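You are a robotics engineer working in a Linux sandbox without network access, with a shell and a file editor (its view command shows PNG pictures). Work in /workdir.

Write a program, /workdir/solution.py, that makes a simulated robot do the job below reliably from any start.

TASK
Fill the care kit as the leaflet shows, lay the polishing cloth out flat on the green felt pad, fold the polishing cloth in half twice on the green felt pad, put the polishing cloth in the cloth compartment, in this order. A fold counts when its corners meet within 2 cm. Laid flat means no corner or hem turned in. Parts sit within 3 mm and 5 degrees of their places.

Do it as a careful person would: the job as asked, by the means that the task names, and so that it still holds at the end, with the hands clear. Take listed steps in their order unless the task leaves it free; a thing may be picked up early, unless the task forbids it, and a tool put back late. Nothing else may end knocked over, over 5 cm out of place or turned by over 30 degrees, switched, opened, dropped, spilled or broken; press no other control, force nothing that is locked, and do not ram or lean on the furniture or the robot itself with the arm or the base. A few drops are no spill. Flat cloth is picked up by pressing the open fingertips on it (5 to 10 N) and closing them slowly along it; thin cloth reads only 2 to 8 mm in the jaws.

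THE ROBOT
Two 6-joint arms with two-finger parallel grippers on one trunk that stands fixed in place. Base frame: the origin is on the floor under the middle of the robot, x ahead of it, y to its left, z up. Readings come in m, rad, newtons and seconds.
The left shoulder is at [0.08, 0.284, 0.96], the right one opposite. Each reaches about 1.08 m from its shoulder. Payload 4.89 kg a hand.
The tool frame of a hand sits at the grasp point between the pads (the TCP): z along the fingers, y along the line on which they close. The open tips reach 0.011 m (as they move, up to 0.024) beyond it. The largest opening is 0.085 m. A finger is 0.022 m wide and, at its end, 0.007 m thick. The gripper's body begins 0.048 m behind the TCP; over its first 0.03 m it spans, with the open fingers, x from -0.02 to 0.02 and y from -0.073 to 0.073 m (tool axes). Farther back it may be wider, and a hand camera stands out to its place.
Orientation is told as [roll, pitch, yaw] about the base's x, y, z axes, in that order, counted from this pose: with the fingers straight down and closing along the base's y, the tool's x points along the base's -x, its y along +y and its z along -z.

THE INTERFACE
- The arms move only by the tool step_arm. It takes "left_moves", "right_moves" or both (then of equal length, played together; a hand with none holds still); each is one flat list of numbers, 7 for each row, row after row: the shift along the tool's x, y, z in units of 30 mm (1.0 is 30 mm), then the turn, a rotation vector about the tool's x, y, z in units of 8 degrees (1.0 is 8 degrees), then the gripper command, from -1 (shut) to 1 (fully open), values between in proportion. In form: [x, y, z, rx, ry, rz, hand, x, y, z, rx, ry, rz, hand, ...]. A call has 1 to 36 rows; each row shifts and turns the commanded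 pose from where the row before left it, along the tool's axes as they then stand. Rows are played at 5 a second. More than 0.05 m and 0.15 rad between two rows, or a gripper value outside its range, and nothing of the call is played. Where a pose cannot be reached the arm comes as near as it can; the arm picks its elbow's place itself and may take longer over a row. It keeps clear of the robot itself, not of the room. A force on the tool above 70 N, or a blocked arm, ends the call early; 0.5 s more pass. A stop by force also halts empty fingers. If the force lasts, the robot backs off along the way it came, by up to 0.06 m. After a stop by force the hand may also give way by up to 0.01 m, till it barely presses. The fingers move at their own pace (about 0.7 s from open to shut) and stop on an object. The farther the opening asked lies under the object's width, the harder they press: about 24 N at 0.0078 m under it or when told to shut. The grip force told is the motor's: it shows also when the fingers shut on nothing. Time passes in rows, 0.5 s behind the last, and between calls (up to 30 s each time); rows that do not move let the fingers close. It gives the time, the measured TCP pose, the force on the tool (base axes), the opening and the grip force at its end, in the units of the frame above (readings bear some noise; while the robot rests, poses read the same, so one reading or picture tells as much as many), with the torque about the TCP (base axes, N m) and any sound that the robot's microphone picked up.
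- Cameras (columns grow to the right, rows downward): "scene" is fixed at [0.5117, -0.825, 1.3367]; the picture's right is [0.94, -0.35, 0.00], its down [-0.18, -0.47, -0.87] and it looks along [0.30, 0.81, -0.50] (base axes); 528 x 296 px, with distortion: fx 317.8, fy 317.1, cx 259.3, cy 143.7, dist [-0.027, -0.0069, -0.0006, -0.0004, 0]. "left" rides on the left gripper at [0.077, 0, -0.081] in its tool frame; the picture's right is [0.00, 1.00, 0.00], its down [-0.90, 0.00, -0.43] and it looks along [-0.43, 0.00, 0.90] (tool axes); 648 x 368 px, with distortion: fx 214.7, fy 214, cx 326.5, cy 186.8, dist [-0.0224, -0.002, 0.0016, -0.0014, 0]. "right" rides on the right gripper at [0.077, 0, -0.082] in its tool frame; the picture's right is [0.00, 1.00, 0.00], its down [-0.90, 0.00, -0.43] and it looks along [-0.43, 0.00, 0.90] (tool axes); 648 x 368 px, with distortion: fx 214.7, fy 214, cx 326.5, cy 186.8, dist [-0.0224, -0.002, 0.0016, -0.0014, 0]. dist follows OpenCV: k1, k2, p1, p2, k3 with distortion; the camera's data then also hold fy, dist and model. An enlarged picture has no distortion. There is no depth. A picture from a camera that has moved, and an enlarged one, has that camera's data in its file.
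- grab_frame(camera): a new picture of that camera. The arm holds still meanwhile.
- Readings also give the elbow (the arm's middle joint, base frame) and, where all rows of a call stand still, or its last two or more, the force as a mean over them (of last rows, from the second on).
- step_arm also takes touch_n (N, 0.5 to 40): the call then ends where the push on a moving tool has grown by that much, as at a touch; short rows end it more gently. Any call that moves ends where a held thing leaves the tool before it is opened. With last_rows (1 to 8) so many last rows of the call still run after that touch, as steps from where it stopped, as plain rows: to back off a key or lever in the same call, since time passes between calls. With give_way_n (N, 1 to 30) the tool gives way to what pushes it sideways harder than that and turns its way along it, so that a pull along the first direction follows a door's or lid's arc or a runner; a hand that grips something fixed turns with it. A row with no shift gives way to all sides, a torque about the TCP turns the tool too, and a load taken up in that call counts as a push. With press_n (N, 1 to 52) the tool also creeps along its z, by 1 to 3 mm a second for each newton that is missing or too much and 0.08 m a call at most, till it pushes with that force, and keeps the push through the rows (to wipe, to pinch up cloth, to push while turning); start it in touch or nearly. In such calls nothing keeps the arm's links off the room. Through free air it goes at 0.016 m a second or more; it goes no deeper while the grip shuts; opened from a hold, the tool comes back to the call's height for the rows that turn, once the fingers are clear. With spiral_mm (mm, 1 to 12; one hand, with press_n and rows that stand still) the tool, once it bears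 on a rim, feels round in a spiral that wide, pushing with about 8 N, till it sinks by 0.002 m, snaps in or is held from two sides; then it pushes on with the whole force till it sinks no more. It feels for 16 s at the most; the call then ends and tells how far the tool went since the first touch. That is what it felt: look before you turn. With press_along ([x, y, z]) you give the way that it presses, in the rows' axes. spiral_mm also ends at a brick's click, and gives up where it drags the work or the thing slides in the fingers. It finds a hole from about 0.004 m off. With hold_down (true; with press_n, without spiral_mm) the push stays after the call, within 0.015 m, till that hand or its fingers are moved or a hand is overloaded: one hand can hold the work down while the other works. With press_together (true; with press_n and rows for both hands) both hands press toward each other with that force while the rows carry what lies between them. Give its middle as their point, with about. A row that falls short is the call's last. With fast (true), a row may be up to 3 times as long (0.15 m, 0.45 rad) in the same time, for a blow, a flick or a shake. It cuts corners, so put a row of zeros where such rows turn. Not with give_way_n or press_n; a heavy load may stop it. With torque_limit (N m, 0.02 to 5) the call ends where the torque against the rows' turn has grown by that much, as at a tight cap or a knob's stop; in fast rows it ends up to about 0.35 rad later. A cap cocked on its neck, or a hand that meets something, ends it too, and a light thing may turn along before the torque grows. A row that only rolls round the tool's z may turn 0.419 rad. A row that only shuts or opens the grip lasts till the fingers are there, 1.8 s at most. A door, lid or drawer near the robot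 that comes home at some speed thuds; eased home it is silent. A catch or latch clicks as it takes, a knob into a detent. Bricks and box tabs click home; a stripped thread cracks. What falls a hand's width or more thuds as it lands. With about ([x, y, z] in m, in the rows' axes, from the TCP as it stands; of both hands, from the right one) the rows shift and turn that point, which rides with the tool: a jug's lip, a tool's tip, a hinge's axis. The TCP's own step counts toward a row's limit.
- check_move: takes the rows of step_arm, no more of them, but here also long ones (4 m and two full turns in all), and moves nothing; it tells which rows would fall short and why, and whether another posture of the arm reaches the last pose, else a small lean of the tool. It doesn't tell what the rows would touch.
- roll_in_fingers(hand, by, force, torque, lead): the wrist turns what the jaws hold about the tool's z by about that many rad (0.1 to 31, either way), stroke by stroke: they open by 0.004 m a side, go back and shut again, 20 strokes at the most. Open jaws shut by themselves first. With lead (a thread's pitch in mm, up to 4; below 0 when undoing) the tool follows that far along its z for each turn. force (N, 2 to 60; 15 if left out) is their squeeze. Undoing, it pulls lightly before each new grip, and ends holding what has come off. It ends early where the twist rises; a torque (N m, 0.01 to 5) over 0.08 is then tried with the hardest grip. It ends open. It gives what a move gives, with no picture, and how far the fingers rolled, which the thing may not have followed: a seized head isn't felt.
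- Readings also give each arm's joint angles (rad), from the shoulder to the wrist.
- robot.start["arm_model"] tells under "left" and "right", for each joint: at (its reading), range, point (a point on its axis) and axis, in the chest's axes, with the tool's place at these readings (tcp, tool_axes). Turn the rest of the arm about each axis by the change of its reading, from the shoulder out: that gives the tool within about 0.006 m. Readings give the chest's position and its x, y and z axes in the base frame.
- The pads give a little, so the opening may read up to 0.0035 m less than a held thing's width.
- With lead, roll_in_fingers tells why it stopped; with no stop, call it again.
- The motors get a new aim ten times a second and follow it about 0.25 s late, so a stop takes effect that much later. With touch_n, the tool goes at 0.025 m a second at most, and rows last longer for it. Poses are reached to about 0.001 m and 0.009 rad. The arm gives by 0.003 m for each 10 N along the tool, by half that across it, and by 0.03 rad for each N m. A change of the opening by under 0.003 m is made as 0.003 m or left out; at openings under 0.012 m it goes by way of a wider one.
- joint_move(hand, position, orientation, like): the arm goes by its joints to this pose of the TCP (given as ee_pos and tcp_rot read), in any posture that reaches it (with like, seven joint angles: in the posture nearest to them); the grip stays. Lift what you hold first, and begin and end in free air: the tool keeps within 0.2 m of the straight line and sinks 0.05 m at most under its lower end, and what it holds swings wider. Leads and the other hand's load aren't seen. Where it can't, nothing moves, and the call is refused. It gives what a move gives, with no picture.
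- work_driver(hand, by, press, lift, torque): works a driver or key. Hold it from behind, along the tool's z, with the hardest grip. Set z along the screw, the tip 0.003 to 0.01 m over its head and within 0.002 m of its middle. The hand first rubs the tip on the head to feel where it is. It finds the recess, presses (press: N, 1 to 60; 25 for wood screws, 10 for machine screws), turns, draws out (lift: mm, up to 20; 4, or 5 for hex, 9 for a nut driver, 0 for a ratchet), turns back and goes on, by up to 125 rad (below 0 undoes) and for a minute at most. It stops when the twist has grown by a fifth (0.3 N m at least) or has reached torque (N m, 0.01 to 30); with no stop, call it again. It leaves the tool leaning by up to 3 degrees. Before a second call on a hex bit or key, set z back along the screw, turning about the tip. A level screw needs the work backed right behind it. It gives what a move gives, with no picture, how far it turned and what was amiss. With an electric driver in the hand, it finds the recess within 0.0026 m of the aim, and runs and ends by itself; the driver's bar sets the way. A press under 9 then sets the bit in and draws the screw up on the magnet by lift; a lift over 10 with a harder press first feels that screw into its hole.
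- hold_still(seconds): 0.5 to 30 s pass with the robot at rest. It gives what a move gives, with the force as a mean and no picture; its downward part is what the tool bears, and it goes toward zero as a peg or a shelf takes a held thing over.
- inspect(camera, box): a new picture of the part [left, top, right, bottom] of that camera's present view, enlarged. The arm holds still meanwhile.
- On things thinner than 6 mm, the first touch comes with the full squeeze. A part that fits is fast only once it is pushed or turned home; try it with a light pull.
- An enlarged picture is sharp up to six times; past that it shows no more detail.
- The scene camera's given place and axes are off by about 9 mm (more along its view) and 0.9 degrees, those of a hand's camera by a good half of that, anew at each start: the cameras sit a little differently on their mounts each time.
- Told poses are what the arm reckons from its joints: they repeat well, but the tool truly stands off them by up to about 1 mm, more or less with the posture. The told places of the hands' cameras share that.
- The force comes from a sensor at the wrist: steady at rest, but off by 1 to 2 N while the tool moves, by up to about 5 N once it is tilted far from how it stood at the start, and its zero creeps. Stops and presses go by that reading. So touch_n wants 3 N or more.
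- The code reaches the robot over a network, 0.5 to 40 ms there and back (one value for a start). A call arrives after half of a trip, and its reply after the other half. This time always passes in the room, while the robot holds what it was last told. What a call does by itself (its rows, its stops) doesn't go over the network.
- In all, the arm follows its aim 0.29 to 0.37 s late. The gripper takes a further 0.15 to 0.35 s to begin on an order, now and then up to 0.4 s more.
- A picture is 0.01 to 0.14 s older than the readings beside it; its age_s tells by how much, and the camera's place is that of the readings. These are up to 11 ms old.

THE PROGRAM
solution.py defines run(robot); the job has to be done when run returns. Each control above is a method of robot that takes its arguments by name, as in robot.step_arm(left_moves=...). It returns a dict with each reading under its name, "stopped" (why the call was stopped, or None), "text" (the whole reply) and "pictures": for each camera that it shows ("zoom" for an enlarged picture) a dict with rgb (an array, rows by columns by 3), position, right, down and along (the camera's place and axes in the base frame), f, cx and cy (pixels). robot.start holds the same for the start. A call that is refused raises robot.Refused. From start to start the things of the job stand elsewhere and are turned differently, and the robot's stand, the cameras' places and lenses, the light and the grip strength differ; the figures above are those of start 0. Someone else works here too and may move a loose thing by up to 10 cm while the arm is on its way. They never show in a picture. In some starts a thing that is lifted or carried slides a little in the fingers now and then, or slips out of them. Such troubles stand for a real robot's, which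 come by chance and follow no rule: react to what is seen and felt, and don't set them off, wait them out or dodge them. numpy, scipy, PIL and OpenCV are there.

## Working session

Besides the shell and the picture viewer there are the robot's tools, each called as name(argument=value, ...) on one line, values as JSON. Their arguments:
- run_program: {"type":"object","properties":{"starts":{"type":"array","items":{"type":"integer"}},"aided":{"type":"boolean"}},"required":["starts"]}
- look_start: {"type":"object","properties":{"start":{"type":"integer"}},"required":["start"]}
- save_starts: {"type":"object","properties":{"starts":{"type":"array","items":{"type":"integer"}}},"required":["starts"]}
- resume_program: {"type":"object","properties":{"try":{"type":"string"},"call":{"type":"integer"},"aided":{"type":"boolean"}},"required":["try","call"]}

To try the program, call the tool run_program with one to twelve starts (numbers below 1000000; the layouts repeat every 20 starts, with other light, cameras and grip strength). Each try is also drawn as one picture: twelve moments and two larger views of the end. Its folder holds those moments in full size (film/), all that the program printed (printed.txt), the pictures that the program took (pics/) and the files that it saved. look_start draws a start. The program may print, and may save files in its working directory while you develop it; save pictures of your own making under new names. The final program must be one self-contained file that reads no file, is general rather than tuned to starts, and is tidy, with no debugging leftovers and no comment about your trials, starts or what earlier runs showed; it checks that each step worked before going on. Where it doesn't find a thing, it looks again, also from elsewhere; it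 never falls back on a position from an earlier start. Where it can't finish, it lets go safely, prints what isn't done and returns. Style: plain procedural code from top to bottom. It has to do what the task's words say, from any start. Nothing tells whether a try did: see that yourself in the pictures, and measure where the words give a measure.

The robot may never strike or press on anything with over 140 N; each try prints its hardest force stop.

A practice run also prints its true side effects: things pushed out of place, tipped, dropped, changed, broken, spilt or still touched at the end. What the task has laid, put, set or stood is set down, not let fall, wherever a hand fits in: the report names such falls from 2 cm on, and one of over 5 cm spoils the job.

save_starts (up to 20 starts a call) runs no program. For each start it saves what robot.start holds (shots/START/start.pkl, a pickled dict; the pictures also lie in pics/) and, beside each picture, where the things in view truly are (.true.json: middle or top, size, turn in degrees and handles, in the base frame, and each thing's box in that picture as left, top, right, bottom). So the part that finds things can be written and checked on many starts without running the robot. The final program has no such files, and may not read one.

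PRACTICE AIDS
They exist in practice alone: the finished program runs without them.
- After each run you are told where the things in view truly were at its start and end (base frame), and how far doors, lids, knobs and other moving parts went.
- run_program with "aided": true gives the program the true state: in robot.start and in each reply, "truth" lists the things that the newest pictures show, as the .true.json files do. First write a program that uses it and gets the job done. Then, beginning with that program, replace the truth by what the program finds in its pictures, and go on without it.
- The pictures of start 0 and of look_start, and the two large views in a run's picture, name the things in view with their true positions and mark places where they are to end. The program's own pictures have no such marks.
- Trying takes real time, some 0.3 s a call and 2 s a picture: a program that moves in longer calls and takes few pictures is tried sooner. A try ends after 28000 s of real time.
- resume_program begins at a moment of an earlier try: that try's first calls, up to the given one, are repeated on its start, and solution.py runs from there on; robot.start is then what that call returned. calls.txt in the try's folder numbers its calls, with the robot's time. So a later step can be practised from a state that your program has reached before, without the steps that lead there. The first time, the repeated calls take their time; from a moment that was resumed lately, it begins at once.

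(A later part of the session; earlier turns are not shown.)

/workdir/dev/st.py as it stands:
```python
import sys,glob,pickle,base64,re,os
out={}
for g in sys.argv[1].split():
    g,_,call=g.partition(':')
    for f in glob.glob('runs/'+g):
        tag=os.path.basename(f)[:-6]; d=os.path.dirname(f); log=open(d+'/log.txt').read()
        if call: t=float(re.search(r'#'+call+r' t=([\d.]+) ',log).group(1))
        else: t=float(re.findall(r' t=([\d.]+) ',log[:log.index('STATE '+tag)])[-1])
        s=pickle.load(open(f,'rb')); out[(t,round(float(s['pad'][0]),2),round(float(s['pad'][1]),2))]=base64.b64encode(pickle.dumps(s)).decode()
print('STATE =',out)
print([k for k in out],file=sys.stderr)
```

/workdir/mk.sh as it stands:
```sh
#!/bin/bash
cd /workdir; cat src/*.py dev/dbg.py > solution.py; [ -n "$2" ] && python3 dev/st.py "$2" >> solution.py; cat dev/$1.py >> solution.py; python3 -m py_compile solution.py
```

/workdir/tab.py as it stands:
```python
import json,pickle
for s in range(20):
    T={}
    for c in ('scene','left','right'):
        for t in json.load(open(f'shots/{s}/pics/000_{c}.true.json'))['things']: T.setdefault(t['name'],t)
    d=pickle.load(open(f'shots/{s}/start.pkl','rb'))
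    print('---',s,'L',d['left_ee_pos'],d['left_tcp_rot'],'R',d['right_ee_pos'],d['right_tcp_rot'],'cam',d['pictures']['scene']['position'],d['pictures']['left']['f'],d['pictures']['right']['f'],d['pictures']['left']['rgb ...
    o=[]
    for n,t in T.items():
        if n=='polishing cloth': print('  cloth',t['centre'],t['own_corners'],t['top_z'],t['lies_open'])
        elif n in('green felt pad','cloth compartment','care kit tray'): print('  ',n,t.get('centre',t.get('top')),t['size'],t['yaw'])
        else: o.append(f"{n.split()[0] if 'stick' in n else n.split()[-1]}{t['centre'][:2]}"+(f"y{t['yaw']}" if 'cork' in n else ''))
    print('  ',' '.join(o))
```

View /workdir/runs/135_start461/film.png

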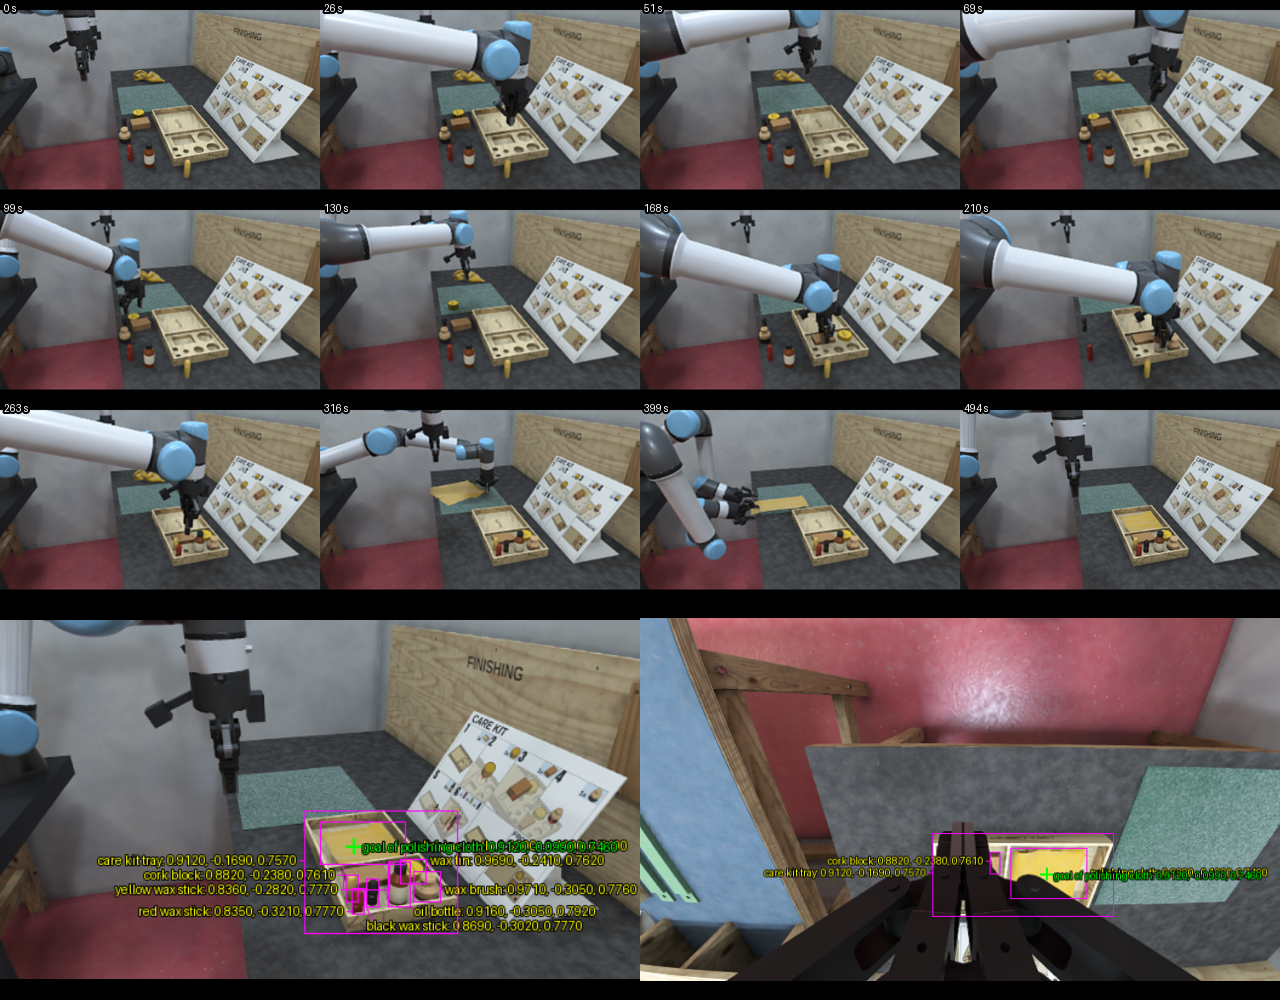

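```bash
cd /workdir && for s in 455 456 457 458 459 460 461 462 463 464 465 466; do echo == $s $(wc -l < runs/135_start$s/calls.txt); grep -i -E "left the|slid|slip|thud|refus|blocked" runs/135_start$s/calls.txt | cut -c1-200; done; head -70 runs/135_start461/calls.txt | cut -c1-160; ls runs/135_start461/pics | head -100
```

```text
== 455 203
== 456 208
== 457 210
== 458 223
== 459 209
== 460 204
== 461 266
== 462 205
== 463 232
== 464 214
== 465 215
== 466 203
1 2.9 s step_arm
2 3.0 s grab_frame
3 5.9 s step_arm
4 8.4 s step_arm
5 9.7 s step_arm
6 11.4 s step_arm
7 11.4 s grab_frame
8 14.7 s step_arm
9 14.7 s grab_frame
10 14.8 s grab_frame
11 18.3 s step_arm
12 18.4 s grab_frame
13 18.4 s grab_frame
14 22.2 s step_arm
15 22.2 s grab_frame
16 22.3 s grab_frame
17 25.9 s step_arm
18 29.0 s step_arm
19 29.0 s grab_frame
20 30.7 s step_arm
21 30.7 s grab_frame
22 32.9 s step_arm
23 32.9 s grab_frame
24 37.3 s step_arm
25 37.3 s inspect
26 38.7 s step_arm
27 40.4 s step_arm
28 42.7 s step_arm
29 44.8 s step_arm
30 46.1 s step_arm
31 48.4 s step_arm
32 48.4 s grab_frame
33 50.9 s step_arm
34 50.9 s grab_frame
35 52.4 s step_arm
36 52.5 s grab_frame
37 54.0 s step_arm
38 54.0 s grab_frame
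39 58.5 s step_arm
40 58.5 s inspect
41 60.4 s step_arm
42 60.4 s inspect
43 61.8 s step_arm
44 63.6 s step_arm
45 64.9 s step_arm
46 66.4 s step_arm
47 66.5 s grab_frame
48 68.9 s step_arm
49 68.9 s grab_frame
50 70.5 s step_arm
51 70.5 s grab_frame
52 72.7 s step_arm
53 72.8 s grab_frame
54 77.4 s step_arm
55 77.4 s inspect
56 79.8 s step_arm
57 79.8 s inspect
58 81.2 s step_arm
59 81.2 s inspect
60 82.9 s step_arm
61 82.9 s inspect
62 85.8 s step_arm
63 85.9 s inspect
64 87.6 s step_arm
65 87.7 s inspect
66 89.4 s step_arm
67 89.4 s inspect
68 91.0 s step_arm
69 91.0 s inspect
70 98.7 s step_arm
000_left.json
000_left.png
000_right.json
000_right.png
000_scene.json
000_scene.png
002_left.json
002_left.png
009_right.json
009_right.png
011_left.json
011_left.png
012_right.json
012_right.png
015_left.json
015_left.png
016_right.json
016_right.png
018_left.json
018_left.png
019_right.json
019_right.png
023_right.json
023_right.png
025_right.json
025_right.png
028_right.json
028_right.png
030_zoom.json
030_zoom.png
039_right.json
039_right.png
042_right.json
042_right.png
044_right.json
044_right.png
046_right.json
046_right.png
049_zoom.json
049_zoom.png
051_zoom.json
051_zoom.png
057_right.json
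057_right.png
060_right.json
060_right.png
062_right.json
062_right.png
064_right.json
064_right.png
067_zoom.json
067_zoom.png
069_zoom.json
069_zoom.png
071_zoom.json
071_zoom.png
074_zoom.json
074_zoom.png
076_zoom.json
076_zoom.png
078_zoom.json
078_zoom.png
081_zoom.json
081_zoom.png
083_zoom.json
083_zoom.png
097_right.json
097_right.png
100_right.json
100_right.png
102_right.json
102_right.png
104_right.json
104_right.png
107_zoom.json
107_zoom.png
109_zoom.json
109_zoom.png
116_zoom.json
116_zoom.png
123_zoom.json
123_zoom.png
130_zoom.json
130_zoom.png
137_zoom.json
137_zoom.png
144_zoom.json
144_zoom.png
151_zoom.json
151_zoom.png
158_zoom.json
158_zoom.png
165_zoom.json
165_zoom.png
172_zoom.json
172_zoom.png
178_zoom.json
178_zoom.png
185_zoom.json
185_zoom.png
```

```bash
cd /workdir; cat dev/r_full.py; cat dev/tab.py
```

```text
def _held(name, grasp):
    t = seen(name)
    if t:
        e = (vec(*t['centre']) - held_place(name, grasp)[:3] - height_of(name) / 2 * UP) * 1000
        log('   held', name, r3(e, 1), t.get('yaw'))
        if np.abs(e).max() > 3: log('   ! held', name, r3(e, 1))
_seat = seat_part
def seat_part(name, grasp, probes):
    _held(name, grasp); D['probes'] = 0; ok = _seat(name, grasp, probes)
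    D.setdefault('pr', []).append(D['probes'])
    if not ok: log('   ! seat failed', name)
    return ok
hook('lower_onto', lambda o, *a: D.update(probes=D.get('probes', 0) + 1))
hook('sight_tray', lambda o, *a: S['packed'] and log('   ! sight_tray', r3(o)))
def _kit(o):
    keep('kit'); T = D['truth']; tr = T['care kit tray']; place = vec(*tr['centre'][:2], 0.74, np.radians(tr['yaw'] + 90))
    e = {n: np.linalg.norm(vec(*T[n]['centre']) - placed(place, vec(*POCKETS[n], TRAY_FLOOR + height_of(n) / 2))) for n in PARTS}
    log('   = kit', round(S['now']['t']), 'probes', ''.join(map(str, D.get('pr', []))), 'worst', round(max(e.values()) * 1000))
hook('fill_kit', _kit)
hook('draw_onto_pad', lambda o, *a: D.update(draws=D.get('draws', 0) + 1))
hook('stroke', lambda o, *a: D.update(strokes=D.get('strokes', 0) + 1))
def _flat(o):
    if seen('polishing cloth'): order()
    keep('flat'); log('   = flat', o is not None, 'draws', D.get('draws'), 'strokes', D.get('strokes'), cl() and (cl()[1:], gaps(seen('polishing cloth'))))
hook('smoothed_corners', _flat)
hook('pinch', lambda o, p: log('   = pinch', o, [opening(h) for h in p]))
hook('grasp_hem', lambda o, *a: log('   = hem', o, [opening(h) for h in HANDS]))
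hook('grasp_crease', lambda o, *a: log('   = crease', o, opening('right')))
def _neat(o, points, along, length, width):
    sides = (np.ptp(points @ along), np.ptp(points @ leftward(along))); tag = 'strip' if length > 0.2 else 'packet'
    keep(tag); log('   =', tag, o, r3(sides, 3), round(area(points) / np.prod(sides), 3), seen('polishing cloth') and (seen('polishing cloth')['top_z'], short()))
hook('is_neat', _neat)
hook('overhang_at', lambda o, *a: log('   = slid', round(o, 3), S['robot'].r.start.get('truth') and short(peek(box=(60, 70, 330, 230)))))
hook('lies_in_compartment', lambda o: log('   = end', o, seen('polishing cloth') and short()))
def _ironed(o, hand, *way, **k):
    if k.get('press_n') and len(way) == 2: look('right', here('right')[:3], 0.16)
hook('move', _ironed)
def report():
    for l in open('log.txt'):
        l = l.rstrip()
        if l.startswith(('   !', 'hook', '   = kit', '   = end')) or l.startswith('   =') and 'False' in l: print(l.strip()[:150].replace('np.float64', ''))
        elif 'stopped in' in l and 'as was asked' not in l or 'left the tool' in l or ('TOUCH' in l or 'as was asked' in l) and ('pick_part' in l or 'drag' in l): print('!', l[:45], l[l.find(' w='):][:70])
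    print(round(S['now']['t']), round(time.time() - D['t0']))
_run = run
def run(robot):
    try: _run(Spy(robot))
    finally: report()
import sys,glob,re
for g in sys.argv[1:]:
  for d in sorted(glob.glob(f'runs/{g}_start*')):
    try: L=open(d+'/log.txt').read().split('\n')
    except Exception: continue
    def last(t,k=-1):
        x=[l for l in L if l.startswith('   = '+t)]; return x[k] if x else None
    v=lambda l:[int(x) for x in re.findall(r'-?\d+',l[l.find('[['):])] if l and '[[' in l else None
    e=v(last('end'))
    if not e: continue
    s,p,sl=v(last('strip')),v(last('packet')),v(last('slid')); f=lambda a:a and '%3d %3d |%3d %3d |%3d %3d'%(a[0],a[1],a[3],a[4],a[6],a[7])
    cr=last('crease').split(); tp=lambda t:re.search(r'\((0\.\d+)',last(t)).group(1)[2:]
    print(d[5:].replace('_start',':'),'pin',last('pinch').split('[')[1][4:6],'strip',tp('strip'),'%3d %3d'%(s[1],s[4]),'pk',tp('packet'),'slid',f(sl),'bite %2d'%round(float(cr[-2].replace('True','0.007'))*1000),cr[-1][4:],'end',f(e),'=',e[-1])
```

```bash
cd /workdir && python3 - <<'EOF'
from PIL import Image, ImageDraw
import glob
d='runs/135_start461/pics/'
names=['023_right','030_zoom','039_right','042_right','049_zoom','051_zoom','067_zoom','069_zoom','076_zoom','083_zoom','097_right','107_zoom']
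W,H=426,242
im=Image.new('RGB',(W*3,H*4))
for i,n in enumerate(names):
    a=Image.open(d+n+'.png').convert('RGB'); a.thumbnail((W,H)); im.paste(a,((i%3)*W,(i//3)*H)); ImageDraw.Draw(im).text(((i%3)*W+4,(i//3)*H+4),n,fill=(255,255,0))
im.save('v/a.png')
EOF
sed -n 70,100p runs/135_start461/calls.txt | tr '\n' ';'
```

```text
70 98.7 s step_arm;71 101.6 s step_arm;72 103.8 s step_arm;73 105.5 s step_arm;74 107.2 s step_arm;75 108.1 s step_arm;76 113.8 s step_arm;77 115.7 s step_arm;78 117.2 s step_arm;79 119.3 s step_arm;80 119.3 s grab_frame;81 121.4 s step_arm;82 121.4 s grab_frame;83 122.9 s step_arm;84 123.0 s grab_frame;85 125.4 s step_arm;86 125.5 s grab_frame;87 130.3 s step_arm;88 130.4 s inspect;89 133.6 s step_arm;90 133.6 s inspect;91 134.8 s step_arm;92 136.6 s step_arm;93 138.9 s step_arm;94 140.3 s step_arm;95 143.8 s step_arm;96 143.8 s inspect;97 144.8 s step_arm;98 149.5 s step_arm;99 150.8 s step_arm;100 152.1 s step_arm;
```

View /workdir/v/a.png

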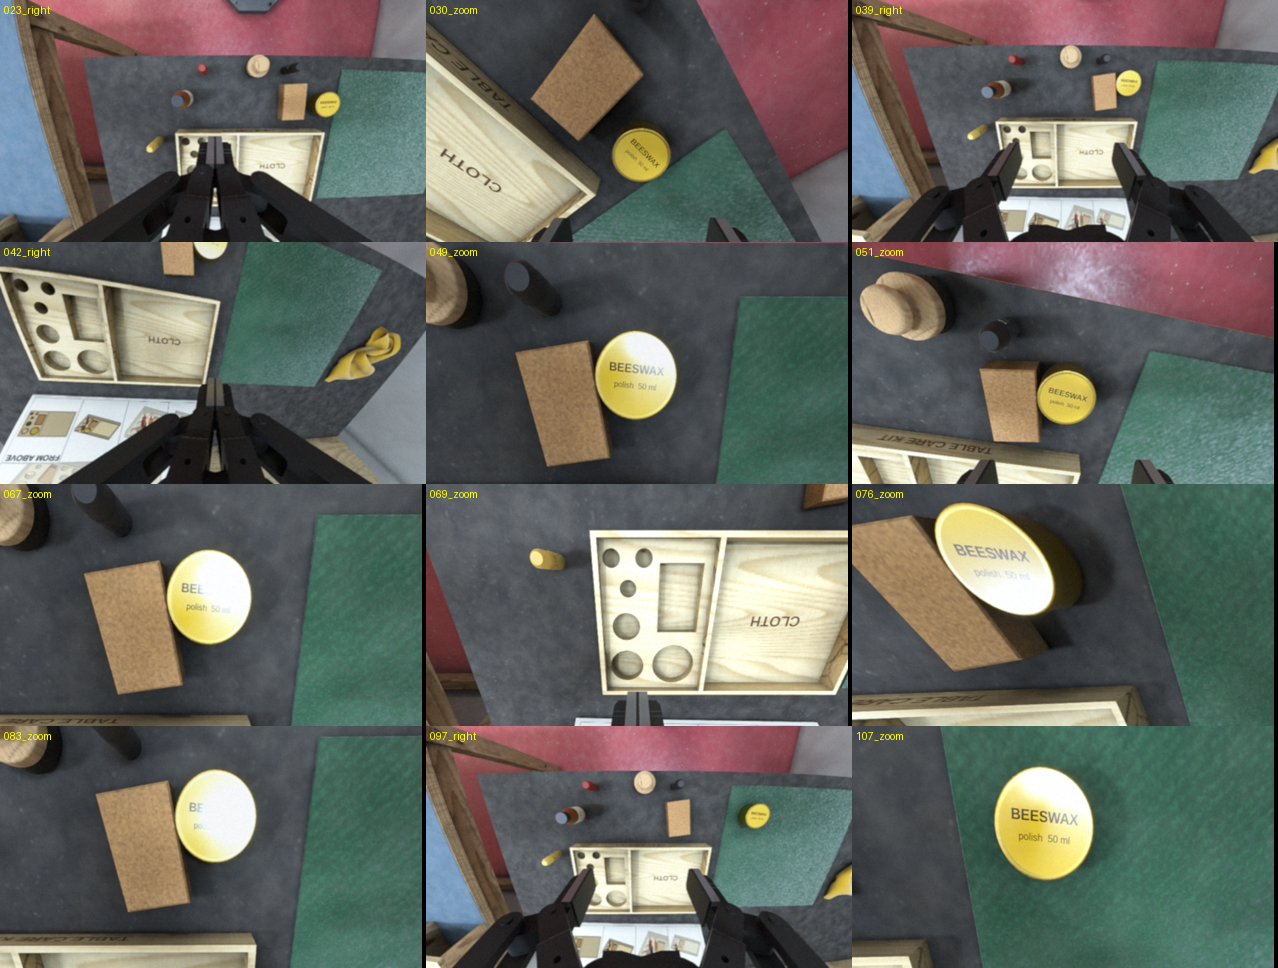

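```bash
cd /workdir && ./mk.sh r_full
```

```text
(no output)
```

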